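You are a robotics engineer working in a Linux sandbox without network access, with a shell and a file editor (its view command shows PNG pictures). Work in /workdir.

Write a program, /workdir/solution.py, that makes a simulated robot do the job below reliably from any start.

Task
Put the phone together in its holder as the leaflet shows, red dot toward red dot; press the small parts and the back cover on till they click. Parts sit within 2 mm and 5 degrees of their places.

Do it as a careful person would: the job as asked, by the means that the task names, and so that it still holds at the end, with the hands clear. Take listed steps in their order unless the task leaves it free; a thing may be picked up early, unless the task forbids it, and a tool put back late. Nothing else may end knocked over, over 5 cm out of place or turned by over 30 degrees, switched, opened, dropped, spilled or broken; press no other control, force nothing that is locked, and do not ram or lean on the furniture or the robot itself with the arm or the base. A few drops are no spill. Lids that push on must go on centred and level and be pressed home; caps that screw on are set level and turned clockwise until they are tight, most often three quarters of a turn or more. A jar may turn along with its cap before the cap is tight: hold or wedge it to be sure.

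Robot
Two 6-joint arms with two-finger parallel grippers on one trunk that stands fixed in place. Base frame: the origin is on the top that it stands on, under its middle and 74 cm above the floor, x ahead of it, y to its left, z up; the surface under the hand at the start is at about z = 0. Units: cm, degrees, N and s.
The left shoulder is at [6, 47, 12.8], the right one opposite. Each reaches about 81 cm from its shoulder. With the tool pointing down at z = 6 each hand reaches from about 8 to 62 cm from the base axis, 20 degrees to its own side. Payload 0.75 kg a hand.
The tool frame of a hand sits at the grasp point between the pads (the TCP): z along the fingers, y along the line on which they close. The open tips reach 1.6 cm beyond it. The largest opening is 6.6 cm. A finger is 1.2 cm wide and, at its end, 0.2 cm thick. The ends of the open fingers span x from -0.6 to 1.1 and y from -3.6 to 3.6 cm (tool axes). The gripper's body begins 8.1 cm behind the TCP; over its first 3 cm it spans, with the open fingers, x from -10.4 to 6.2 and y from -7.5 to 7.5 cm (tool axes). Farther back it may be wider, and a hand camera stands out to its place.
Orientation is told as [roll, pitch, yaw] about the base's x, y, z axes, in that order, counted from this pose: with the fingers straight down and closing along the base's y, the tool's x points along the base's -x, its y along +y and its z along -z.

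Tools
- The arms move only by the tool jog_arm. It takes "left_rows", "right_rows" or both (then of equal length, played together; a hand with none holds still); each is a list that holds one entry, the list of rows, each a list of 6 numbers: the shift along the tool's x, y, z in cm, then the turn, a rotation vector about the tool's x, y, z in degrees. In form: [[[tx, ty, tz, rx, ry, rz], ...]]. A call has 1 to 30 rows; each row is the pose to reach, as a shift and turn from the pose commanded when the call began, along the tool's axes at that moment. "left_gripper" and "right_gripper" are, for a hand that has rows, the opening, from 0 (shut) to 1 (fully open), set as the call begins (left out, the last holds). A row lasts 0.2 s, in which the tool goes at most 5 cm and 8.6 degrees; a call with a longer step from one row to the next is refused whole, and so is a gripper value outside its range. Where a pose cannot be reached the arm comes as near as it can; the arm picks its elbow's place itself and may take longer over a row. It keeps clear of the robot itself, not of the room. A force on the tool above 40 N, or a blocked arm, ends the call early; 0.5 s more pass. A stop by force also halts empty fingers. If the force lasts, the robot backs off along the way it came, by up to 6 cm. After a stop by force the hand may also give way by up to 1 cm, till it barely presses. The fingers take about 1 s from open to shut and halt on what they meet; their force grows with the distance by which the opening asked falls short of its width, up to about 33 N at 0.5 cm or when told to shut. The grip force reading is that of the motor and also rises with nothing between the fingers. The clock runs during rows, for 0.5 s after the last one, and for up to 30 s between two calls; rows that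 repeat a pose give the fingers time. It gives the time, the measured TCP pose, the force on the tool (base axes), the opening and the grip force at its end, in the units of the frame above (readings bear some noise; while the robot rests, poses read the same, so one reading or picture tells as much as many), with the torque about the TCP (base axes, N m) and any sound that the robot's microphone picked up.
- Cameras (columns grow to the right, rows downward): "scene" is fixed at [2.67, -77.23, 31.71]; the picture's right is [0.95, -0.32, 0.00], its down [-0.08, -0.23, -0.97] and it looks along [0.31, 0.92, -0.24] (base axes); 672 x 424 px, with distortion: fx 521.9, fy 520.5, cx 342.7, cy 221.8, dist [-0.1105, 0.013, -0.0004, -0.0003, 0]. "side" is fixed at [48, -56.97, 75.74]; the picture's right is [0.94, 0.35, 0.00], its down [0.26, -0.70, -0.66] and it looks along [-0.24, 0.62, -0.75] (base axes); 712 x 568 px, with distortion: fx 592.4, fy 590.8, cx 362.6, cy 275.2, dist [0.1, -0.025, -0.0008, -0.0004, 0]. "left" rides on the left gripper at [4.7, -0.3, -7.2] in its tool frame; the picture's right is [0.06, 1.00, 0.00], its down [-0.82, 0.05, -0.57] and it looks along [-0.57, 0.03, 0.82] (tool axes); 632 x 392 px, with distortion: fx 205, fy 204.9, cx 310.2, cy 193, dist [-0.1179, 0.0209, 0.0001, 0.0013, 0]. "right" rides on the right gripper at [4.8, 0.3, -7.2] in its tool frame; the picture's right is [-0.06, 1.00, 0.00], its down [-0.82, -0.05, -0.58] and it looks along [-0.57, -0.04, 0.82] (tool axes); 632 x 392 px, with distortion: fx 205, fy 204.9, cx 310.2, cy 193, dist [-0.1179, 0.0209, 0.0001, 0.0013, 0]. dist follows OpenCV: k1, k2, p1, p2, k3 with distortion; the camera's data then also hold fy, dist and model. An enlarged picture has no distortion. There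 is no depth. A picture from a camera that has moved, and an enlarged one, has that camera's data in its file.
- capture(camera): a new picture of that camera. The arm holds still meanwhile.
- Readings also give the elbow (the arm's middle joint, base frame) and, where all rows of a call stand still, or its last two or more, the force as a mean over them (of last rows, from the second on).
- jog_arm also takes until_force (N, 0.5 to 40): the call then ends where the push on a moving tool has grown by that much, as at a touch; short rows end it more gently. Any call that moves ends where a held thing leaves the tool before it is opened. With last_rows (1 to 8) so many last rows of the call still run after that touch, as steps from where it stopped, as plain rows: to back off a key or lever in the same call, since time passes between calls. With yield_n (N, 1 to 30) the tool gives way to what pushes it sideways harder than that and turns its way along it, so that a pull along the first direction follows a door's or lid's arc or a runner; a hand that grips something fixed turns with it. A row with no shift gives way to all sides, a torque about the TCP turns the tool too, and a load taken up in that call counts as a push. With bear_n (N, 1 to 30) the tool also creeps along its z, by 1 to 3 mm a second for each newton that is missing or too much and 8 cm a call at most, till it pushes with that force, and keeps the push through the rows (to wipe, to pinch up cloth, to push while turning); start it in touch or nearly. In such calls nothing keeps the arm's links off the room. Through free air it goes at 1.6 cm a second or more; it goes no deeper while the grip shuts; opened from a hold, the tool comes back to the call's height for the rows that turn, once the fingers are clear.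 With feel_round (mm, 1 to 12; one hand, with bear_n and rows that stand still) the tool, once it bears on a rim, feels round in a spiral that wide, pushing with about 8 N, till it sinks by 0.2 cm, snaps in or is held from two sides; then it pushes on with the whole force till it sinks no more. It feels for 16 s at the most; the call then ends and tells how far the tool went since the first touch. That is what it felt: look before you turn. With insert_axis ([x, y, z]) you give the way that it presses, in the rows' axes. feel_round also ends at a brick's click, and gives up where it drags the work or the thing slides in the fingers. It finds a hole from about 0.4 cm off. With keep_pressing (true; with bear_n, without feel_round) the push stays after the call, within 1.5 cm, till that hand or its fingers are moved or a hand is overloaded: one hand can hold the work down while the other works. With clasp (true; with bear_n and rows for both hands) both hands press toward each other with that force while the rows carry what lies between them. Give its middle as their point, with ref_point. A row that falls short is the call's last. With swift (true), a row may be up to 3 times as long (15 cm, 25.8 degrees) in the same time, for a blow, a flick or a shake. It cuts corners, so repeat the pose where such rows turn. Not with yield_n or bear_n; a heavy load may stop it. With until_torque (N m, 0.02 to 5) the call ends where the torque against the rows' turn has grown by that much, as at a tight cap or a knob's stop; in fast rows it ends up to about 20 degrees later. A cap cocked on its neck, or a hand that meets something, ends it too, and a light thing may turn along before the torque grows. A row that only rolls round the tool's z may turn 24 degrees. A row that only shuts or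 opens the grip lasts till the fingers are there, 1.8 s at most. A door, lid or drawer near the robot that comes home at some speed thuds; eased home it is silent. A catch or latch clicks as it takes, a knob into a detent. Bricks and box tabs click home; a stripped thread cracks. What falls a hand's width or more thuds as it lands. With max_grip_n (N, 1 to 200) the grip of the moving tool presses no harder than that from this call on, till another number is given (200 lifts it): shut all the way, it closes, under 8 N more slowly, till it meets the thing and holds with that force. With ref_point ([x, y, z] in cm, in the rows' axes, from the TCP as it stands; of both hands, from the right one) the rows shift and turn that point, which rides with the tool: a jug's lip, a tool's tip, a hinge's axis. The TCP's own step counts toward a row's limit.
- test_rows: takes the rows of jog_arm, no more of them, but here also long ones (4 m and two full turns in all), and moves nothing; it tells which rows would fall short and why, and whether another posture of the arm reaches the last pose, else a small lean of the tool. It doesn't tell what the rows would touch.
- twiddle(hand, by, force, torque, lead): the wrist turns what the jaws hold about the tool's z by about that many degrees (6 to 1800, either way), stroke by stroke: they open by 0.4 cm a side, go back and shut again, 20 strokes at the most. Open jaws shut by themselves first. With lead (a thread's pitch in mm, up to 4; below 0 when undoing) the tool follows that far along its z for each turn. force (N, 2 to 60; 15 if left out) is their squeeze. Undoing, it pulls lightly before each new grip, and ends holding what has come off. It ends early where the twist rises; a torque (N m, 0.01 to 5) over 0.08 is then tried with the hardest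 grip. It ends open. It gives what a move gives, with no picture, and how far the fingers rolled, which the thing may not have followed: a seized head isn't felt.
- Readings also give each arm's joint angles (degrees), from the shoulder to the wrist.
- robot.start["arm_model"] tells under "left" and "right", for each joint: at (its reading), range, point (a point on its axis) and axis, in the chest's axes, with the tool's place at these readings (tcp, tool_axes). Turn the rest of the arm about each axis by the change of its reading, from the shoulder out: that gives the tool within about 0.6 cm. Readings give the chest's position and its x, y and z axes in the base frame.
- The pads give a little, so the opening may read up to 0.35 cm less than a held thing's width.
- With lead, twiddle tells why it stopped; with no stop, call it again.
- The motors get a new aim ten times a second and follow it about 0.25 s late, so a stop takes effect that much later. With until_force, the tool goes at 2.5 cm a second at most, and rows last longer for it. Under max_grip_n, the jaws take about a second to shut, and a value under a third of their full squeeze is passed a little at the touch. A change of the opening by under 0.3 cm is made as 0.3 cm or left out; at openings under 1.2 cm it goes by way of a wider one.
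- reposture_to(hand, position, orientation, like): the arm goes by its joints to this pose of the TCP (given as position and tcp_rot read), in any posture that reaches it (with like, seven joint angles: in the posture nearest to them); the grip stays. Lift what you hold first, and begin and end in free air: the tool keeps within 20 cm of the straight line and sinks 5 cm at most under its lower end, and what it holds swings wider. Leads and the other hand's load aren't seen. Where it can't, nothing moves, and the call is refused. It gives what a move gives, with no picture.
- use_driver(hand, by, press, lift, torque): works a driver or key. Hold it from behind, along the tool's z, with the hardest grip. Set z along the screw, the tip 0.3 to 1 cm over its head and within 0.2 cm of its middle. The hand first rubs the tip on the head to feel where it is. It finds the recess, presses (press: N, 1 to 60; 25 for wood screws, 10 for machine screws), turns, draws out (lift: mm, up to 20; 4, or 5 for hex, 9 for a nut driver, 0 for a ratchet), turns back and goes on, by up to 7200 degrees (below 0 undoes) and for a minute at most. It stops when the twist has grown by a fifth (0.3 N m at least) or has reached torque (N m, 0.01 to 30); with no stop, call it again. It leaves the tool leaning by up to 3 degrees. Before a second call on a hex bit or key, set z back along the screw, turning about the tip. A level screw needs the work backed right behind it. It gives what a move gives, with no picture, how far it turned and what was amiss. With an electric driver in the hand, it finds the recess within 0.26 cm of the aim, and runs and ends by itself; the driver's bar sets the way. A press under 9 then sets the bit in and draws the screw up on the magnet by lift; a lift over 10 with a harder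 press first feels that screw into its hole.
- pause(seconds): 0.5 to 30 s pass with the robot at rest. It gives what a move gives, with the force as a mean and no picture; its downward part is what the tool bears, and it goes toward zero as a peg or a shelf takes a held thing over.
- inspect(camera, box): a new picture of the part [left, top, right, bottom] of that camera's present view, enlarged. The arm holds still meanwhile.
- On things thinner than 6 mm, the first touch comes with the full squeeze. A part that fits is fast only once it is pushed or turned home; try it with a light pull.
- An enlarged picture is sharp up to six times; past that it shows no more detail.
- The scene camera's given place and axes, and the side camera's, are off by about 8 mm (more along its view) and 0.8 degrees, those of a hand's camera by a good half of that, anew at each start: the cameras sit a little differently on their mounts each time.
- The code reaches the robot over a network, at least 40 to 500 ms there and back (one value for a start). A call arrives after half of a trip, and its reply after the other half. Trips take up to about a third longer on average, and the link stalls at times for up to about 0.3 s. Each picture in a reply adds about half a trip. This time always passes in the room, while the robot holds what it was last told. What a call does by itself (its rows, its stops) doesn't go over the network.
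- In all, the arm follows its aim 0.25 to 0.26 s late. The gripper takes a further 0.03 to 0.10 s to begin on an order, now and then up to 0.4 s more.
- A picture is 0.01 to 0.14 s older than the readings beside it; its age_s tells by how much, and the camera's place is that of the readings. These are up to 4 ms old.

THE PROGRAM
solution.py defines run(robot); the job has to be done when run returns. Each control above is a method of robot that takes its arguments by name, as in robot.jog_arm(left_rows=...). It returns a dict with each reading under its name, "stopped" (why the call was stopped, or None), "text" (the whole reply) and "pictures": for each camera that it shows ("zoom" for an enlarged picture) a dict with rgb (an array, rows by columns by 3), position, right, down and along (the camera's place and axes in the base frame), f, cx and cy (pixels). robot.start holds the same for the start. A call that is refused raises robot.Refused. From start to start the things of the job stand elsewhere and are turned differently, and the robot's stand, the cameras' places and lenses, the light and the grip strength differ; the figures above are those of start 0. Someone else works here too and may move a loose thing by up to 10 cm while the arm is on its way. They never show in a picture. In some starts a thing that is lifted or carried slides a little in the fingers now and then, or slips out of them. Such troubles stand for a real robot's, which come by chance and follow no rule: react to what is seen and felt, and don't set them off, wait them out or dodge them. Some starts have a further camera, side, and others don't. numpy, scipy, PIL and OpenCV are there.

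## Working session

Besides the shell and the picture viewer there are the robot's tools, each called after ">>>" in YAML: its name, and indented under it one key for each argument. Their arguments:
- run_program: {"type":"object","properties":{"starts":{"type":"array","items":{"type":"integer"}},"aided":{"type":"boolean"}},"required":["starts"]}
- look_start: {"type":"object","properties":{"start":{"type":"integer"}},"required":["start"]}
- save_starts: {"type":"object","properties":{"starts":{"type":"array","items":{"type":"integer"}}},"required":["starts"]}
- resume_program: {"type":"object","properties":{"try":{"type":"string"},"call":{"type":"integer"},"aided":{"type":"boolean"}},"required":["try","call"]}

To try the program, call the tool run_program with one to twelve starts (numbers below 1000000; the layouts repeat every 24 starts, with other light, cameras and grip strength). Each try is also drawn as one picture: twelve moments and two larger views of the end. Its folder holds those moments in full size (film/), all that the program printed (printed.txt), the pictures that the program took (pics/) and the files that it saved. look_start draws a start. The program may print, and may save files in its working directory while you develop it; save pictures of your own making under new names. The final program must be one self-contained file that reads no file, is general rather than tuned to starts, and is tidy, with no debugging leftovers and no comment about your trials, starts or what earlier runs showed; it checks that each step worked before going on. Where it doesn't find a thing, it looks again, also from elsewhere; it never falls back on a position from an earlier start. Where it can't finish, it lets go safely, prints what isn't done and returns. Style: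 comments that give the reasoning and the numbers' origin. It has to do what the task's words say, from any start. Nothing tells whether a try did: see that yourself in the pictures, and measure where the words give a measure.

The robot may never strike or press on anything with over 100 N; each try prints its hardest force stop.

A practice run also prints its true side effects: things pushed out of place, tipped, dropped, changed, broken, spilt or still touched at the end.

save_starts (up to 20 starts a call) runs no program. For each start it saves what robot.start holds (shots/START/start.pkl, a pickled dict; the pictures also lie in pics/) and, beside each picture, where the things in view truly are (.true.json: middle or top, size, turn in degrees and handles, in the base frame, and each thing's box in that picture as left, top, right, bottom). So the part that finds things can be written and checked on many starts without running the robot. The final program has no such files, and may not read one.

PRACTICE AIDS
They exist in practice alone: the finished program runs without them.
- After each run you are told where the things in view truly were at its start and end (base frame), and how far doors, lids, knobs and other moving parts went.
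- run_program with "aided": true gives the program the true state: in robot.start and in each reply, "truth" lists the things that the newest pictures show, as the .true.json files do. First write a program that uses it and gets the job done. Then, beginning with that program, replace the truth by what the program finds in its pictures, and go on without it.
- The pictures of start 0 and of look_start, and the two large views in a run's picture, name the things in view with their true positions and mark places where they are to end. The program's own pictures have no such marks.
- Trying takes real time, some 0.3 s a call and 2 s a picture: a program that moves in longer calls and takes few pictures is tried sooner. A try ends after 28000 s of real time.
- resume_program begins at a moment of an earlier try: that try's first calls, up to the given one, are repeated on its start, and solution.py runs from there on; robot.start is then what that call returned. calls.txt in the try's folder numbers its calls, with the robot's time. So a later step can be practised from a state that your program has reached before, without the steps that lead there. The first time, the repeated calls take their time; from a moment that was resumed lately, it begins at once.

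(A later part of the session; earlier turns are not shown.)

```bash
cd /workdir/dev; ls; wc -l src/*; cat src/a_geom.py src/b_edges.py
```

```text
a10.py
a11.py
a12.py
a13.py
a14.py
a15.py
a16.py
a17.py
a18.py
a19.py
a2.py
a20.py
a3.py
a3b.py
a4.py
a5.py
a6.py
a7.py
a8.py
a9.py
an.py
an2.py
an3.py
an4.py
b1.py
b2.py
ba.py
cal_f.py
cal_m.py
cal_tab.py
e1.py
e10.py
e11.py
e12.py
e13.py
e14.py
e15.py
e16.py
e17.py
e18.py
e19.py
e2.py
e20.py
e3.py
e4.py
e5.py
e6.py
e7.py
e8.py
e9.py
hooks.py
k.py
kin.py
layouts.pkl
leaf.png
lg.sh
lib.py
lib0.py
m.png
m0.py
m0.txt
m1.png
m1.py
mk.sh
mk2.sh
mk3.py
mont.py
mont_left0.png
mont_left1.png
mont_right0.png
mont_right1.png
mont_scene0.png
mont_scene1.png
mont_side0.png
mont_side1.png
mounts.pkl
ov.py
params.json
plot.py
poses.pkl
r1.py
r2.py
rect.py
src
src_v3
src_v5
sum.py
t1.py
t2.py
t3.py
t4.py
t5.py
t6.py
t7.py
v1.py
v2.py
v3.py
z.py
   55 src/a_geom.py
  243 src/b_edges.py
  350 src/c_arm.py
  122 src/d_models.py
   27 src/e_find.py
  242 src/f_job.py
 1039 total
import copy
from dataclasses import dataclass

import cv2
import numpy as np
from scipy.spatial.transform import Rotation

inv = np.linalg.inv


# ---------------------------------------------------------------- poses (4 x 4, cm, degrees)

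def pose(x=0.0, y=0.0, z=0.0, yaw=0.0):
    """A level pose."""
    return twist([x, y, z, 0, 0, yaw])


def twist(v):
    """The pose of a shift (cm) and a rotation vector (degrees)."""
    T = np.eye(4)
    T[:3, :3] = cv2.Rodrigues(np.radians(np.asarray(v[3:], float)))[0]
    T[:3, 3] = v[:3]
    return T


def untwist(T):
    return np.r_[T[:3, 3], Rotation.from_matrix(T[:3, :3]).as_rotvec(degrees=True)]


def frame_of(position, axes):
    """A pose from a place and three axes, which the readings give rounded."""
    T = np.eye(4)
    T[:3, :3] = Rotation.from_matrix(np.array(axes, float).T).as_matrix()
    T[:3, 3] = position
    return T


def apply(T, points):
    return np.asarray(points, float) @ T[:3, :3].T + T[:3, 3]


def yaw_of(T):
    return np.degrees(np.arctan2(T[1, 0], T[0, 0]))


def tilt_of(T):
    return np.degrees(np.arccos(min(1.0, abs(T[2, 2]))))


def wrap(angle, period=360):
    return (angle + period / 2) % period - period / 2


# A hand with its fingers straight down and closing along y.
DOWN = np.diag([-1.0, 1.0, -1.0, 1.0])


# ---------------------------------------------------------------- edge models

# How the inside of an outline differs from its outside, as a direction in RGB. Only the sign along
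# this direction is used, so the light's brightness and colour do not matter. ANY takes every step.
BLUE = np.array([-1.0, 0.0, 1.0]) / np.sqrt(2)
LIGHT = np.ones(3) / np.sqrt(3)
RED = np.array([2.0, -1.0, -1.0]) / np.sqrt(6)
GREEN = np.array([-1.0, 2.0, -1.0]) / np.sqrt(6)
WARM, DARK, ANY = -BLUE, -LIGHT, np.zeros(3)
GRAIN = 6.0  # grey levels: smaller steps are the camera's noise


def spread_over(length, step):
    count = int(np.ceil(length / step - 0.05))
    return (np.arange(count) + 0.5) / max(count, 1)


class Outline:
    """A rectangle with round corners (a circle where they meet), as points on its edge.

    z is one height, or two for an upright side: the height of the edge that shows on the sides
    that face the camera, and on the others. That is (foot, top) for a block, (top, foot) for a pit.
    """

    def __init__(self, x, y, length, width, radius, z, contrast, step=0.1, corners=True):
        a, b = length / 2 - radius, width / 2 - radius
        spots, normals = [], []
        for k, (cx, cy, run) in enumerate([(a, b, b), (-a, b, a), (-a, -b, b), (a, -b, a)]):
            n = np.array([np.cos(k * np.pi / 2), np.sin(k * np.pi / 2)])
            for s in spread_over(2 * run, step):
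                spots.append([cx, cy] + radius * n + 2 * run * s * np.array([n[1], -n[0]]))
                normals.append(n)
            for s in spread_over(radius * np.pi / 2 if corners else 0, step):
                n = np.array([np.cos((k + s) * np.pi / 2), np.sin((k + s) * np.pi / 2)])
                spots.append([cx, cy] + radius * n)
                normals.append(n)
        spots, count = np.array(spots) + [x, y], len(spots)
        self.near, self.far = (np.c_[spots, np.full(count, height)] for height in np.resize(z, 2))
        self.along = np.cross([0, 0, 1.0], np.c_[normals, np.zeros(count)])
        self.contrast = np.tile(contrast, (count, 1))


class Edge:
    """A straight edge that, seen from above, has the thing on its left."""

    def __init__(self, start, end, contrast, step=0.1):
        run = np.subtract(end, start)
        self.near = self.far = start + np.outer(spread_over(np.linalg.norm(run), step), run)
        self.along = np.tile(run / np.linalg.norm(run), (len(self.far), 1))
        self.contrast = np.tile(contrast, (len(self.far), 1))


class Shape:
    """A rigid thing: its outlines, and boxes (x, y, length, width, foot, top) that hide others."""

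    def __init__(self, outlines, boxes=()):
        self.near, self.far, self.along, self.contrast = (
            np.vstack([getattr(outline, name) for outline in outlines])
            for name in ("near", "far", "along", "contrast"))
        self.outward = np.cross(self.along, [0, 0, 1.0])
        self.half, self.top = np.abs(self.far[:, :2]).max(0), self.far[:, 2].max()
        boxes = np.reshape(boxes, (-1, 6))
        self.low = np.c_[boxes[:, :2] - boxes[:, 2:4] / 2, boxes[:, 4]]
        self.high = np.c_[boxes[:, :2] + boxes[:, 2:4] / 2, boxes[:, 5]]

    def hides(self, eye, points, margin):
        """Which points lie behind a box, seen from eye; all in this shape's own frame."""
        ray = eye - points + 1e-9
        grow = np.outer(margin, [1, 1, 0]) - 0.015  # a box does not hide its own edges
        hidden = np.zeros(len(points), bool)
        for low, high in zip(self.low, self.high):
            t0, t1 = ((low - grow - points) / ray).T, ((high + grow - points) / ray).T
            enter, leave = np.maximum.reduce(np.minimum(t0, t1)), np.minimum.reduce(np.maximum(t0, t1))
            hidden |= (enter < leave) & (leave > 0) & (enter < 1)
        return hidden


class Thing:
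    """A thing and where it is, counted from its base: another thing, an arm or the table (None).

    home is where it is expected, play how far it may be from there (3 in cm, 3 in degrees), local
    the newest measurement, and share how much of its outline that measurement found.
    """

    def __init__(self, name, shape, base=None, home=None, play=None):
        self.name, self.shape, self.share = name, shape, 0.0
        self.put(base, home, play)

    def put(self, base, home, play=None):
        self.base, self.home, self.local, self.play = base, home, home, play

    @property
    def pose(self):
        return self.local if self.base is None else self.base.pose @ self.local

    @property
    def stack(self):
        """The thing and all that carries it, down to a board, the holder or an arm."""
        if isinstance(self.base, Thing):
            return [self, *self.base.stack]
        return [self] if self.base is None else [self, self.base]

    @property
    def site(self):
        return self.stack[-1]

    def corners(self, margin):
        return rectangle(self.pose, *self.shape.half + margin)


def rectangle(T, half_length, half_width):
    return apply(T, [[i * half_length, j * half_width, 0] for i in (1, -1) for j in (1, -1)])


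# ---------------------------------------------------------------- pictures

class View:
    """An enlarged picture, which has no distortion, and the pose that its camera is taken to have."""

    def __init__(self, picture, camera):
        self.rgb = np.asarray(picture["rgb"])[..., :3].astype(np.float32)
        self.f, self.centre = picture["f"], np.array([picture["cx"], picture["cy"]])
        self.pose = camera
        self.size = np.array(self.rgb.shape[1::-1])
        self.masked = np.zeros(self.rgb.shape[:2], np.uint8)

    def without(self, things):
        """This view with the outlines of these things masked."""
        view, cover = copy.copy(self), np.zeros_like(self.masked)
        for thing in things:
            shape = thing.shape
            pixels = self.project(apply(thing.pose, np.vstack([shape.near, shape.far, shape.far * [1, 1, 0]])))
            cv2.fillConvexPoly(cover, cv2.convexHull(np.clip(pixels, -9999, 9999).astype(np.int32)), 1)
        view.masked = self.masked | cv2.dilate(cover, np.ones((7, 7), np.uint8))
        return view

    def local(self, points):
        return (points - self.pose[:3, 3]) @ self.pose[:3, :3]

    def project(self, points):
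        local = self.local(points)
        return self.centre + self.f * local[..., :2] / np.maximum(local[..., 2:], 0.1)

    def colours(self, pixels):
        pixels = pixels.astype(np.float32)
        return cv2.remap(self.rgb, pixels[..., 0], pixels[..., 1], cv2.INTER_LINEAR,
                         borderMode=cv2.BORDER_REPLICATE)

    def free(self, pixels):
        """Which pixels lie in the picture and not on the fingers."""
        inside = ((pixels > 3) & (pixels < self.size - 4)).all(-1)
        u, v = np.moveaxis(np.where(inside[..., None], pixels, 0).round().astype(int), -1, 0)
        return inside & (self.masked[v, u] == 0)

    def edges(self, things, others=()):
        """The visible edge points of things: place, direction, contrast and the thing's index."""
        found, eye = [], self.pose[:3, 3]
        for index, thing in enumerate(things):
            shape, T = thing.shape, thing.pose
            facing = ((apply(inv(T), eye) - shape.far) * shape.outward).sum(1) > 0
            points = apply(T, np.where(facing[:, None], shape.near, shape.far))
            found.append((points, shape.along @ T[:3, :3].T, shape.contrast, np.full(len(points), index)))
        points, along, contrast, owner = (np.concatenate(column) for column in zip(*found))
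        keep = self.free(self.project(points))
        for index, thing in enumerate([*things, *others]):
            back, margin = inv(thing.pose), 0.03 * (owner[keep] != index)
            keep[keep] = ~thing.shape.hides(apply(back, eye), apply(back, points[keep]), margin)
        return points[keep], along[keep], contrast[keep], owner[keep]

    def across(self, points, along):
        """The pixels of edge points and their outward normals in the picture."""
        pixels = self.project(points)
        step = self.project(points + 0.01 * along) - pixels
        step /= np.linalg.norm(step, axis=1, keepdims=True) + 1e-12
        return pixels, np.c_[-step[:, 1], step[:, 0]]

    def steps(self, pixels, normals, contrast, reach):
        """Where within reach (pixels) along each normal the colour steps most, and how strongly."""
        if not len(pixels):
            return np.zeros(0), np.zeros(0)
        offsets = np.arange(-reach.max() - 2.5, reach.max() + 2.6, 0.5)
        line = pixels[:, None] + offsets[:, None] * normals[:, None]
        side = np.c_[normals[:, 1], -normals[:, 0]][:, None]
        profile = sum(self.colours(line + s * side) for s in (-1.2, 0, 1.2)) / 3
        fall = (profile[:, :-4] + profile[:, 1:-3] - profile[:, 3:-1] - profile[:, 4:]) / 2
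        strength = np.where(contrast.any(1)[:, None], np.einsum("nkc,nc->nk", fall, contrast),
                            np.linalg.norm(fall, axis=2))
        offsets, middle, reach = offsets[3:-3], strength[:, 1:-1], reach[:, None]
        peak = (middle >= strength[:, :-2]) & (middle > strength[:, 2:]) & (np.abs(offsets) < reach + 1)
        worth = np.where(peak & self.free(line[:, 3:-3]), np.sqrt(np.maximum(middle, 0)), 0)
        best = (worth * np.exp(-0.5 * (offsets / reach) ** 2)).argmax(1)
        row = np.arange(len(best))
        left, mid, right = (strength[row, best + i] for i in range(3))
        fine = 0.25 * (left - right) / np.minimum(left - 2 * mid + right, -1e-6)
        return offsets[best] + np.clip(fine, -0.5, 0.5), worth[row, best] ** 2

    def match(self, things, others, reach):
        """For each visible edge point: its place and owner, how far the picture's edge lies off it
        (cm, within reach), that edge's strength, how a shift of the point counts, and a pixel's size."""
        points, along, contrast, owner = self.edges(things, others)
        pixels, normals = self.across(points, along)
        local = self.local(points)
        pixel = np.maximum(local[:, 2], 2) / self.f
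        offset, strength = self.steps(pixels, normals, contrast, np.clip(reach / pixel, 2, 40))
        pull = np.c_[normals, -(normals * local[:, :2]).sum(1) / local[:, 2]] @ self.pose[:3, :3].T
        return points, owner, offset * pixel, strength, pull, pixel


def fit(views, things, loose, reaches, others=()):
    """Moves the loose things so that the outlines of things fall on the edges in the views.

    loose gives for each thing that may move its play and the frame, in its own, that this play
    counts in. others only hide. reaches holds the search widths in cm, coarse to fine. Returns
    the share of the visible edge points that were found in the end.
    """
    prior = np.diag(1 / np.square(np.concatenate([play for play, _ in loose.values()])))
    carries = np.array([[base in thing.stack for thing in things] for base in loose])
    for reach in reaches:
        matches = [view.match(things, others, reach) for view in views]
        points, owner, offset, strength, pull, pixel = (np.concatenate(column) for column in zip(*matches))
        slopes, so_far = [], []
        for carried, (thing, (_, pivot)) in zip(carries, loose.items()):
            T = thing.pose @ pivot
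            turn = np.radians(np.cross(points - T[:3, 3], pull))
            slopes.append(np.c_[pull @ T[:3, :3], turn @ T[:3, :3]] * carried[owner, None])
            so_far.append(untwist(inv(thing.home @ pivot) @ thing.local @ pivot))
        J, so_far = np.hstack(slopes), np.concatenate(so_far)
        # An edge is good to a third of a pixel and the outlines to 0.1 mm. Some 16 neighbouring
        # points share such an error, so together they count for one.
        scatter = np.hypot(pixel / 3, 0.01)
        trust = np.clip((strength - GRAIN) / (3 * GRAIN), 0, 1) / (16 * scatter ** 2 + (reach / 4) ** 2)
        change = np.zeros(len(prior))
        for width in reach * np.geomspace(1.5, 0.35, 5):
            weight = trust * np.maximum(0, 1 - ((offset - J @ change) / np.maximum(width, 3 * scatter)) ** 2) ** 2
            change = np.linalg.solve(J.T @ (weight[:, None] * J) + prior, J.T @ (weight * offset) - prior @ so_far)
        for move, (thing, (_, pivot)) in zip(change.reshape(-1, 6), loose.items()):
            thing.local = thing.local @ pivot @ twist(move) @ inv(pivot)
    found = (np.abs(offset - J @ change) < 2.5 * scatter) & (strength > GRAIN)
    for index, thing in enumerate(things):
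        thing.share = found[owner == index].sum() / max(12, (owner == index).sum())
    return found.sum() / max(12, len(found))
```

```bash
cd /workdir/dev; cat src/c_arm.py
```

```text
# ---------------------------------------------------------------- the arms

# The hand frame sits midway between the fingertips' ends, z up and y along the closing line. The
# tips reach 1.6 cm beyond the TCP and span the tool's x from -0.6 to 1.1 cm.
TIPS = DOWN @ pose(x=-0.25, z=-1.6)
FULL_OPENING = 6.6
# From shoulder to wrist the straight arm measures 60.6 cm. Fine work keeps the elbow bent by 35
# degrees, plain moves by 25.
EASY_STRETCH, FULL_STRETCH = 57.8, 59.2
STIFFNESS = np.array([4.4, 4.4, 4.4, 1.5, 1.5, 1.5])  # N m a degree, measured by pressing on the table


def finger(side, opening, length):
    """The silhouette of a fingertip as the hand camera sees it, in the hand frame.

    It runs down the outer edge on the camera's side, round the 1.0 x 0.16 cm end and up the far
    inner edge. The slopes were measured in pictures at several openings.
    """
    corners = np.array([[-0.5 - 0.201 * length, 0.157 + 0.456 * length, length],
                        [-0.5, 0.157, 0], [-0.5, 0, 0], [0.5, 0, 0],
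                        [0.5 + 0.346 * length, 0.096 * length, length]])
    return (corners + [0, opening / 2 - 0.009, 0]) * [1, side, 1]


def fingers(opening):
    edges = []
    for side in (1, -1):
        corners = finger(side, opening, 2.0)[::side]
        edges += [Edge(a, b, DARK, 0.08) for a, b in zip(corners, corners[1:])]
    return Shape(edges)


class Chain:
    """An arm's six joints, from the model that the robot gives."""

    JOINTS = [0, 1, 3, 4, 5, 6]  # the third of the seven is fixed

    def __init__(self, model, chest):
        self.at = np.array(model["at"])[self.JOINTS]
        self.points = apply(chest, model["point"])[self.JOINTS]
        axes = np.array(model["axis"])[self.JOINTS] @ chest[:3, :3].T
        self.axes = axes / np.linalg.norm(axes, axis=1, keepdims=True)
        self.hand = chest @ frame_of(model["tcp"], model["tool_axes"]) @ TIPS
        self.shoulder, self.wrist = self.points[1], apply(inv(self.hand), self.points[4])

    def forward(self, joints):
        """The hand's pose, and how it shifts (cm) and turns (degrees) per degree of each joint."""
        T, axes, points = np.eye(4), [], []
        for axis, point, angle in zip(self.axes, self.points, joints - self.at):
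            axes.append(T[:3, :3] @ axis)
            points.append(apply(T, point))
            T = T @ pose(*point) @ twist([0, 0, 0, *axis * angle]) @ pose(*-point)
        T = T @ self.hand
        return T, np.c_[np.radians(np.cross(axes, T[:3, 3] - points)), axes].T

    def solve(self, goal, joints):
        for _ in range(30):
            T, slopes = self.forward(joints)
            miss = np.r_[goal[:3, 3] - T[:3, 3], untwist(goal @ inv(T))[3:]]
            step = np.linalg.lstsq(slopes, miss, rcond=1e-4)[0]
            joints = joints + step * min(1, 20 / (np.abs(step).max() + 1e-9))
            if np.abs(miss).max() < 1e-4:
                break
        return joints


class Link:
    """The robot's controls; it keeps the newest readings and all that the microphone heard."""

    def __init__(self, robot):
        self.robot, self.reading, self.clicks, self.calm = robot, robot.start, 0, True

    def call(self, control, **arguments):
        reply = getattr(self.robot, control)(**arguments)
        if "left_position" in reply:
            self.reading, self.calm = reply, control == "pause"
        self.clicks += any(sound in str(reply.get("heard")) for sound in ("snap", "click"))
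        return reply

    def rest(self):
        """Waits for the wrist to stop swinging; a picture brings no readings of its own."""
        if not self.calm:
            self.call("pause", seconds=0.5)


class Arm:
    """An arm with its hand camera. Goals are true poses of the hand frame in the world.

    The readings come from the motors and are off by millimetres and degrees. Each look at known
    things measures that error (shift and turn), which then holds near that pose.
    """

    def __init__(self, link, side):
        start = link.robot.start
        self.link, self.side, self.sign = link, side, 1 if side == "left" else -1
        model = start["arm_model"][side]
        self.chain = Chain(model, pose(*np.subtract(self.reading("position"), model["tcp"])))
        self.lens = start["pictures"][side]
        camera = frame_of(self.lens["position"], [self.lens[k] for k in ("right", "down", "along")])
        self.mount = inv(self.read) @ camera
        self.shift, self.turn, self.errors = np.zeros(3), np.eye(4), {}
        self.command, self.toggle, self.landed, self.bias = self.read, 0, False, np.zeros((2, 3))

    # ---- readings

    def reading(self, name):
        return self.link.reading[f"{self.side}_{name}"]

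    @property
    def read(self):
        T = pose(*self.reading("position"))
        T[:3, :3] = Rotation.from_euler("xyz", self.reading("tcp_rot"), degrees=True).as_matrix()
        return T @ DOWN @ TIPS

    @property
    def pose(self):
        return self.to_true(self.read)

    @property
    def joints(self):
        """The joint angles, refined by the pose, which is given with more digits."""
        joints, read = np.array(self.reading("joint angles"))[Chain.JOINTS], self.read
        T, slopes = self.chain.forward(joints)
        miss = np.r_[read[:3, 3] - T[:3, 3], untwist(read @ inv(T))[3:]]
        # The readings scatter by 0.03 degrees for a joint, 0.01 cm and 0.05 degrees for the pose.
        noise = np.diag(np.square([0.01] * 3 + [0.05] * 3)) / 0.03 ** 2
        return joints + slopes.T @ np.linalg.solve(slopes @ slopes.T + noise, miss)

    def to_true(self, read):
        return pose(*read[:3, 3] + self.shift) @ self.turn @ pose(*-read[:3, 3]) @ read

    def to_read(self, true):
        return pose(*true[:3, 3] - self.shift) @ inv(self.turn) @ pose(*-true[:3, 3]) @ true

    def correct(self, views, site):
        """Takes in that a site appears away from its home in these views: it is the hand that is off."""
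        back, site.local = site.home @ inv(site.local), site.home
        read, true = self.read, back @ self.pose
        self.shift = true[:3, 3] - read[:3, 3]
        self.turn = frame_of([0, 0, 0], read[:3, :3] @ true[:3, :3].T)
        self.errors.setdefault(site.name, []).append((true, self.shift, self.turn))
        for view in views:
            view.pose = back @ view.pose

    def recall(self, site, goal):
        """Takes up the error that was measured nearest to goal; a degree of lean counts as 2 mm."""
        def distance(sample):
            return np.linalg.norm(sample[0][:3, 3] - goal[:3, 3]) + 11 * np.linalg.norm(sample[0][:3, 2] - goal[:3, 2])

        if site.name in self.errors:
            _, self.shift, self.turn = min(self.errors[site.name][::-1], key=distance)

    # ---- pictures

    def picture(self, points=None):
        """A picture enlarged to hold these points of the world, or the whole one."""
        self.link.rest()
        height, width = self.lens["rgb"].shape[:2]
        box = [0, 0, width, height]
        if points is not None:
            local = apply(inv(self.pose @ self.mount), points)
            flat = local[:, :2] / np.maximum(local[:, 2:], 0.5 * np.hypot(*local[:, :2].T)[:, None])
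            k1, k2 = self.lens["dist"][:2]
            r2 = (flat ** 2).sum(1, keepdims=True)
            pixels = flat * (1 + k1 * r2 + k2 * r2 ** 2) * self.lens["f"]
            pixels += [self.lens["cx"], self.lens["cy"]]
            # Below the fingertips, at two thirds of the height, the camera sees only the room.
            pixels = np.clip(pixels, 0, [width, 0.66 * height])
            low, high = pixels.min(0), pixels.max(0)
            half = np.clip(max((high - low) / [width, height]), 1 / 6, 1) * np.array([width, height]) / 2
            middle = np.clip((low + high) / 2, half, [width, height] - half)
            box = [int(round(v)) for v in (*middle - half, *middle + half)]
        reply = self.link.call("inspect", camera=self.side, box=box)
        view = View(reply["pictures"]["zoom"], self.pose @ self.mount)
        for side in (1, -1):
            # From 1.2 cm above its tip, a finger and the gripper fill the picture out to its side.
            corners = np.vstack([finger(side, self.reading("opening"), 1.2)[:-1],
                                 finger(side, self.reading("opening"), 8.0)[-1]])
            corners = np.vstack([corners, corners[[-1, 0]] + [0, 40 * side, 0]])
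            outline = view.project(apply(self.pose, corners)).round().astype(np.int32)
            cv2.fillPoly(view.masked, [outline], 1)
        view.masked = cv2.dilate(view.masked, np.ones((7, 7), np.uint8))
        return view

    def calibrate(self):
        """Finds the camera's true place on the hand from the fingertips in its pictures."""
        self.grip(FULL_OPENING)
        tips = np.vstack([finger(side, FULL_OPENING, 1.0) for side in (1, -1)])
        seen = Thing("fingers", fingers(self.reading("opening")), None, np.eye(4))
        for close, reaches in ((False, (1.5, 1, 0.6, 0.3, 0.15)), (True, (0.2, 0.1, 0.05, 0.03, 0.03))):
            view = self.picture(apply(self.pose @ seen.local, tips) if close else None)
            view.masked[:], view.pose = 0, self.mount
            # The mount is off by up to 1 cm along the camera's view, 0.5 cm across and 0.5 degrees.
            share = fit([view], [seen], {seen: ([1, 1, 2, 0.5, 0.5, 0.5], self.mount)}, reaches)
        self.mount = inv(seen.local) @ self.mount
        return share > 0.8

    # ---- moves

    def play(self, commands, opening=None, **options):
        """Sends poses of the hand, as the readings count them, as rows."""
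        back = inv(self.command @ inv(TIPS))
        options[f"{self.side}_rows"] = [[untwist(back @ T @ inv(TIPS)).tolist() for T in commands]]
        if opening is not None:
            options[f"{self.side}_gripper"] = float(np.clip(opening / FULL_OPENING, 0, 1))
        self.command = commands[-1]
        return self.link.call("jog_arm", **options)["stopped"]

    def grip(self, opening, **options):
        return self.play([self.command] * 3, opening, **options)

    def aim(self, command):
        """Sends a pose outright. Unlike rows, which count from the last command, it cannot drift."""
        tcp = command @ inv(TIPS) @ DOWN
        self.command = command
        return self.link.call("reposture_to", hand=self.side, position=tcp[:3, 3].tolist(),
                              orientation=Rotation.from_matrix(tcp[:3, :3]).as_euler("xyz", True).tolist(),
                              like=self.reading("joint angles"))["stopped"]

    def wound(self, T):
        """The wrist's turn for a pose: its yaw, counted from the direction of the arm."""
        outward = T[:2, 3] - self.chain.shoulder[:2]
        return wrap(yaw_of(T) - np.degrees(np.arctan2(outward[1], outward[0])))

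    def stretch(self, goal):
        return np.linalg.norm(apply(self.to_read(goal), self.chain.wrist) - self.chain.shoulder)

    def lean_for(self, goal, axis, stretch):
        """The least turn about an axis of the hand frame that brings goal within reach."""
        for angle in np.arange(0, 45, 0.5):
            for lean in (twist([0, 0, 0, *np.multiply(axis, sign * angle)]) for sign in (1, -1)):
                if self.stretch(goal @ lean) < stretch:
                    return lean
        raise Trouble(f"the {self.side} arm cannot reach {goal[:3, 3].round()}")

    def glide(self, command, step, opening=None):
        """Takes the command along a straight line, step cm and 7 degrees a row at most."""
        start = self.command
        # The wrist cannot turn through 180 degrees, so the hand takes the way that avoids it.
        winding = self.wound(command) - self.wound(start)
        turn = winding + wrap(yaw_of(command) - yaw_of(start) - winding)
        run = command[:3, 3] - start[:3, 3]
        lean = untwist(inv(pose(yaw=turn) @ start) @ command)[3:]
        count = int(np.ceil(max(np.linalg.norm(run) / step, (abs(turn) + np.linalg.norm(lean)) / 7, 1)))
        rows = [pose(*start[:3, 3] + s * run, s * turn) @ pose(*-start[:3, 3]) @ start
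                @ twist([0, 0, 0, *s * lean]) for s in np.arange(1, count + 1) / count]
        # A row's turn is a rotation vector from the call's start, so a call turns under 180 degrees.
        for first in range(0, count, 24):
            stopped = self.play(rows[first:first + 24] + rows[-1:] * 2 * (first + 24 >= count), opening)
            if stopped:
                raise Trouble(f"the {self.side} arm was stopped: {stopped}")

    def lead(self, joints, change):
        """The command under which the joints, from where they are, go on by change (degrees).

        The command has to carry the arm's weight and then to overcome most of the friction; inside
        the friction a joint still creeps by about 4 % of its lead each second. The values were
        measured in free air. The shoulder's grow with the reach, which is its lift per degree.
        """
        lift = self.chain.forward(joints + change)[1][2, 1]
        sag = np.array([0, 1.3 * lift, -0.47, 0, -0.05, 0])
        rub = np.array([0.26, 0.2 - 0.4 * lift, 0.25, 0.05, 0.05, 0.15])
        return joints + change + sag + rub * np.tanh(change / 0.06)

    def travel(self, goal, step=3.0, opening=None):
        """A plain move, good to a few millimetres; the hand leans where it must to get there."""
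        sideways = np.cross([0, 0, 1], goal[:3, 3] - self.chain.shoulder) @ goal[:3, :3]
        goal = goal @ self.lean_for(goal, sideways / np.linalg.norm(sideways), FULL_STRETCH)
        joints = self.joints
        guess = joints + np.eye(6)[5] * (self.wound(self.to_read(goal)) - self.wound(self.read))
        change = self.chain.solve(self.to_read(goal), guess) - joints
        self.glide(self.chain.forward(self.lead(joints, change))[0], step, opening)

    def miss(self, goal):
        """The shift and turn that the fingertips lack to goal, in the base's axes."""
        target, read = self.to_read(goal), self.read
        return np.r_[target[:3, 3] - read[:3, 3], untwist(target @ inv(read))[3:]]

    def step(self, goal, gently):
        """A short move toward goal; gently, the big joints only creep and so stop at a touch.

        Every new command lands the loose wrist anew, with a scatter of about 0.6 mm at the tips,
        but one within 1.3 mm of the last is ignored. The shoulder has friction to spare, so its
        command takes turns being 1.1 mm high and low, which it does not follow.
        """
        joints = self.joints
        change = self.chain.solve(self.to_read(goal), joints) - joints
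        slopes = self.chain.forward(joints)[1][[0, 1, 5, 2]]
        if gently:
            # The wrist makes up for the miss in x, y and yaw, and the shoulder for the height.
            miss = self.miss(goal)[[0, 1, 5, 2]]
            shoulder = np.linalg.solve(slopes[:, [1, 3, 4, 5]], miss)[0]
            change[:3] = np.clip([change[0], shoulder, change[2] / 10], -0.03, [0.03, 0.07, 0.03])
            change[1] = max(change[1], 0.6 * shoulder)
            change[3:] = np.linalg.solve(slopes[:3, 3:], miss[:3])
            if self.landed:
                self.bias[self.toggle] += 0.35 * change[3:]
        else:
            self.bias = np.zeros((2, 3))
        self.toggle, self.landed = 1 - self.toggle, gently
        aim = self.lead(joints, change)
        aim[1] += 0.22 * (self.toggle - 0.5) / slopes[3, 1]
        aim[3:] += self.bias[self.toggle]
        return self.aim(self.chain.forward(aim)[0])

    def settle(self, goal, across, up, turn=1.0, lane=None):
        """Brings the fingertips to goal within across (level) and up (cm) and turn (yaw, degrees).

        It steps till the wrist happens to land well. With a lane (cm) it goes gently: within that
        of the line to goal it keeps the command and lets the shoulder creep on. Returns whether it
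        got there; it gives up where something under the hand stops it.
        """
        left, best, idle, self.landed = np.inf, np.inf, 0, False
        for _ in range(120):
            miss = self.miss(goal)
            level, fall = np.hypot(*miss[:2]), abs(miss[2])
            if abs(miss[5]) < turn and level < across and fall < up:
                return True
            idle = (idle + 1) * (miss[2] < -up and fall > best - 0.02)
            best = min(best, fall) if idle else fall
            if idle > 12:
                break
            if lane and abs(miss[5]) < turn and level < lane and up < fall < left - 0.012:
                self.link.call("pause", seconds=float(np.clip(40 * fall, 1.5, 3)))
                left, self.landed = fall, False
            else:
                self.step(goal, bool(lane))
                left = np.inf
        return False

    def push(self, forces):
        """Bears straight down with each force in turn (N) till something clicks, then lets off.

        A command that simply lay lower would push sideways half as hard, since the wrist is softer
        than the shoulder. So each joint gets the lead that its own share of the load calls for.
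        """
        joints, clicks = self.joints, self.link.clicks
        share = -np.degrees(self.chain.forward(joints)[1][2]) / 100 / STIFFNESS
        for force in forces:
            stopped = self.play([self.chain.forward(self.lead(joints, force * share))[0]] * 2)
            if stopped or self.link.clicks > clicks:
                break
        self.play([self.chain.forward(self.lead(joints, s * force * share))[0] for s in (0.6, 0.3, 0)])
        return self.link.clicks > clicks


class Trouble(Exception):
    """A step did not work out."""
```

```bash
cd /workdir/dev; cat src/d_models.py src/e_find.py
```

```text
# ---------------------------------------------------------------- the things

# All measures (cm) come from fitting these outlines to hand camera pictures from all sides. A
# part's x points to the red dot once it is in the phone, and its z = 0 is the face it rests on.
SIGNS = (1, -1)
PAD, PEDESTAL = 2.0, 1.4  # heights over the table: the holder's pad, the parts on their boards
FLOOR, WALL = 0.2, 0.78  # heights in the frame
PCB, FENCE = 0.065, 0.12  # a circuit board's thickness, and its sockets' height over it


def circle(x, y, diameter, z, contrast, step=0.1):
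    return Outline(x, y, diameter, diameter, diameter / 2, z, contrast, step)


def block(length, width, height, *marks):
    """A small box with marks on its top. Its sides mirror what is round it, so they are left out."""
    return Shape([Outline(0, 0, length, width, 0, height, ANY, min(0.2, width / 12)), *marks],
                 [(0, 0, length, width, 0, height)])


def socket(x, y, length, width, contrast):
    return [Outline(x, y, length + 0.16, width + 0.16, 0.12, (PCB, PCB + FENCE), contrast, 0.12, False),
            Outline(x, y, length, width, 0.05, (PCB + 0.11, PCB), -contrast, 0.12, False)]


def board(length, width):
    return Shape([Outline(0, 0, length, width, 0.85, (0.19, 0.4), BLUE, 0.4)])


STOPS = ([(i * 4.79, j * 3.53, 1.8, 0.615) for i in SIGNS for j in SIGNS]
         + [(i * 7.325, 0, 0.615, 3.6) for i in SIGNS])
HOLDER = Shape([Outline(0, 0, 15.32, 7.73, 0.1, (0.87, PAD), BLUE, 0.25, False),
                Outline(0, 0, 19.11, 10.33, 0.6, (0, 0.79), BLUE, 0.4, False),
                circle(8.626, 0, 1.28, 0.87, RED, 0.15),
                *[circle(i * 8.677, j * 4.285, 0.32, 1.0, DARK, 0.1) for i in SIGNS for j in SIGNS],
                *[Outline(x, y, a, b, 0, 2.337, ANY, 0.15, False) for x, y, a, b in STOPS],
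                *[Outline(x, y, a - 0.4, b - 0.4, 0, 2.543, LIGHT, 0.15, False) for x, y, a, b in STOPS]],
               [(0, 0, 15.3, 7.7, 0.87, PAD), *[(x, y, a - 0.1, b - 0.1, PAD, 2.337) for x, y, a, b in STOPS]])

SHAPES = {
    "frame": Shape([Outline(0, 0, 14.03, 6.41, 0.95, (0.1, WALL), ANY, 0.2),
                    Outline(0, 0, 13.58, 5.955, 0.735, (WALL, FLOOR), LIGHT, 0.2),
                    Outline(-1.105, 0, 5.0, 4.2, 0, 0.213, DARK, 0.2),
                    circle(4.606, 0, 1.29, 0.213, RED, 0.15),
                    *[Outline(x, 0, 0.2, 5.6, 0, (FLOOR, 0.54), DARK, 0.2, False) for x in (-4.512, 2.3)]],
                   [(0, 0, 13.4, 5.8, 0, FLOOR), *[(0, i * 3.09, 12.4, 0.22, 0, WALL) for i in SIGNS],
                    *[(i * 6.9, 0, 0.22, 4.8, 0, WALL) for i in SIGNS],
                    *[(x, 0, 0.16, 5.9, 0, 0.5) for x in (-4.512, 2.3)]]),
    "main board": Shape([Outline(0, 0, 4.29, 5.855, 0.7, (0.02, PCB), ANY, 0.15, False),
                         Outline(-0.945, -1.655, 1.3, 1.3, 0, 0.234, DARK),
                         Outline(0.354, -1.356, 0.9, 0.9, 0, 0.234, DARK),
                         Outline(-0.349, -1.597, 3.01, 2.0, 0, (PCB, 0.125), RED, 0.15),
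                         Outline(-1.63, 0.296, 0.607, 1.01, 0, 0.135, WARM),
                         *socket(-0.987, 1.85, 1.673, 1.673, RED), *socket(0.914, 1.85, 1.372, 1.372, RED)],
                        [(0, 0, 4.29, 5.855, 0, PCB)]),
    "charging board": Shape([Outline(0, 0, 2.07, 5.866, 0.65, (0.02, PCB), ANY, 0.12, False),
                             Outline(0.545, 0.295, 0.607, 1.01, 0, 0.13, WARM),
                             Outline(-0.66, 0, 0.696, 0.886, 0.1, 0.27, WARM, 0.1, False),
                             *socket(0.07, 1.603, 1.665, 1.07, WARM), *socket(0.07, -1.435, 1.665, 1.572, DARK)],
                            [(0, 0, 2.07, 5.866, 0, PCB)]),
    "large camera": block(1.61, 1.61, 0.313, circle(0, 0, 1.206, (0.313, 0.412), DARK)),
    "small camera": block(1.31, 1.31, 0.313, circle(0, 0, 0.981, (0.313, 0.412), DARK)),
    "shield": block(3.2, 2.2, 0.093, *[circle(0.46 * (i - 2.5), 0.6 * j, 0.13, 0.093, DARK, 0.12)
                                       for i in range(6) for j in (-1, 0, 1)]),
    "vibration motor": block(1.61, 1.01, 0.3, Outline(0, 0, 1.01, 0.606, 0.164, 0.3, -RED)),
    "loudspeaker": block(1.61, 1.51, 0.33, Outline(0, 0, 1.156, 1.057, 0.22, 0.33, LIGHT)),
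    "battery": block(6.53, 5.874, 0.361, Outline(2.96, 0, 0.61, 5.874, 0, 0.361, WARM, 0.2),
                     Outline(1.654, 2.3, 1.5, 1.2, 0.42, 0.361, GREEN)),
    "connector strip": Shape([Outline(0, 0, 7.51, 1.01, 0, 0.025, WARM, 0.15),
                              *[Outline(i * 4.06, 0, 0.614, 1.01, 0, 0.038, ANY) for i in SIGNS]],
                             [(0, 0, 8.73, 1.01, -0.02, 0.025)]),
    "back cover": Shape([Outline(0, 0, 14.0, 6.385, 0.935, 0.075, ANY, 0.2),
                         circle(3.606, 1.85, 1.607, 0.22, LIGHT), circle(3.606, 1.85, 1.13, 0.22, DARK),
                         circle(5.507, 1.85, 1.306, 0.22, LIGHT), circle(5.507, 1.85, 0.917, 0.22, DARK)],
                        [(0, 0, 14.0, 4.8, 0, 0.075), (0, 0, 12.4, 6.385, 0, 0.075),
                         (0, 0, 13.5, 5.9, 0, 0.075)]),
}

BOARDS = {"left": (21, 20), "right": (27, 20)}


@dataclass
class Step:
    """What there is to know about one part."""

    name: str
    board: str  # the board it lies on, and so the arm that fetches it
    slot: tuple  # its place on that board
    seat: str  # what it goes into
    place: tuple  # its place in that
    width: float  # across the fingers
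    grip: tuple  # where the fingertips take it: x, y, z, yaw in its own frame
    ledge: float  # how high over its place the fingertips must stay when they let go
    drop: float  # how high over its place it is let go at the least
    presses: tuple = ()  # where it is pressed till it clicks: x, y, z in its own frame
    squeeze: float = 15  # N


# The leaflet's order.
SOCKET = 0.155
STEPS = [
    Step("frame", "left", (0.045, -5.2), "holder", (0, 0, PAD), 6.41, (0, 0, 0.48, 0), 0.55, 0.03),
    Step("main board", "left", (-6.585, 4.8), "frame", (4.593, 0, 0.26), 5.855, (-0.3, 0, -0.08, 0), 0.57, 0),
    Step("charging board", "right", (-10.82, 4.6), "frame", (-5.7, 0, 0.26), 5.866, (0.3, 0, -0.08, 0), 0.57, 0),
    Step("large camera", "left", (1.03, 4.79), "main board", (-0.987, 1.85, SOCKET), 1.61, (0, 0, 0.1, 90),
         0, 0.16, ((0, 0, 0.41),)),
    Step("small camera", "left", (6.63, 4.79), "main board", (0.914, 1.85, SOCKET), 1.31, (0, 0, 0.1, 0),
         0, 0.16, ((0, 0, 0.41),)),
    Step("shield", "right", (5.2, 7.0), "main board", (-0.349, -1.597, 0.28), 3.2, (0, 0, -0.15, 90),
         0, 0.18, ((0, 0, 0.09),)),
    Step("vibration motor", "right", (-5.4, 7.0), "charging board", (0.07, 1.603, SOCKET), 1.01, (0, 0, 0.08, 0),
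         0, 0.16, ((0, 0, 0.3),)),
    Step("loudspeaker", "right", (-5.4, 2.2), "charging board", (0.07, -1.435, SOCKET), 1.51, (0, 0, 0.1, 0),
         0, 0.16, ((0, 0, 0.33),)),
    Step("battery", "right", (8.607, -5.615), "frame", (-1.106, 0, 0.26), 5.874, (0, 0, 0.17, 0), 0.57, 0),
    Step("connector strip", "right", (5.2, 2.2), "frame", (-1.093, 0.295, 0.66), 1.01, (0, 0, -0.42, 0),
         0.03, 0.16, ((0, 0, 0.025),)),
    Step("back cover", "right", (-5.2, -5.62), "frame", (0, 0, WALL + 0.06), 6.39, (0, 0, -0.22, 0),
         0.02, 0.16, ((0, 0, 0.075),)),
]


def likeliest_place(view, length, width, z, side):
    """Where a blue rectangle of this size lies at height z, as (score, level pose), or roughly so.

    The picture is laid flat on a grid; the score is the share of a band inside the rectangle's
    edge that is blue and of a band outside it that is not. side keeps to one half of the table.
    """
    cell = 0.5
    xs, ys = np.arange(-5, 65, cell), np.arange(-60, 60, cell)
    grid = np.stack([*np.meshgrid(xs, ys, indexing="ij"), np.full((len(xs), len(ys)), z)], -1)
    pixels = view.project(grid)
    colour = view.colours(pixels)
    blue = (colour[..., 2] - colour[..., 0]) > 0.15 * colour.sum(-1) + 2
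    flat = (np.where(blue, 1, -1) * view.free(pixels)).astype(np.float32)
    u, v = np.meshgrid(*[np.arange(-40, 41) * cell] * 2, indexing="ij")
    best = (-1, None)
    for yaw in range(-180, 0, 4):
        c, s = np.cos(np.radians(yaw)), np.sin(np.radians(yaw))
        out = np.maximum(np.abs(c * u + s * v) - length / 2, np.abs(c * v - s * u) - width / 2)
        bands = np.float32((out > -2) & (out < 0)) - np.float32((out > 0) & (out < 1.5))
        score = cv2.filter2D(flat, -1, bands, borderType=cv2.BORDER_CONSTANT) / np.abs(bands).sum()
        score[:, side * ys < 0] = -1
        i, j = np.unravel_index(score.argmax(), score.shape)
        if score[i, j] > best[0]:
            best = score[i, j], pose(xs[i], ys[j], 0, yaw)
    return best
```

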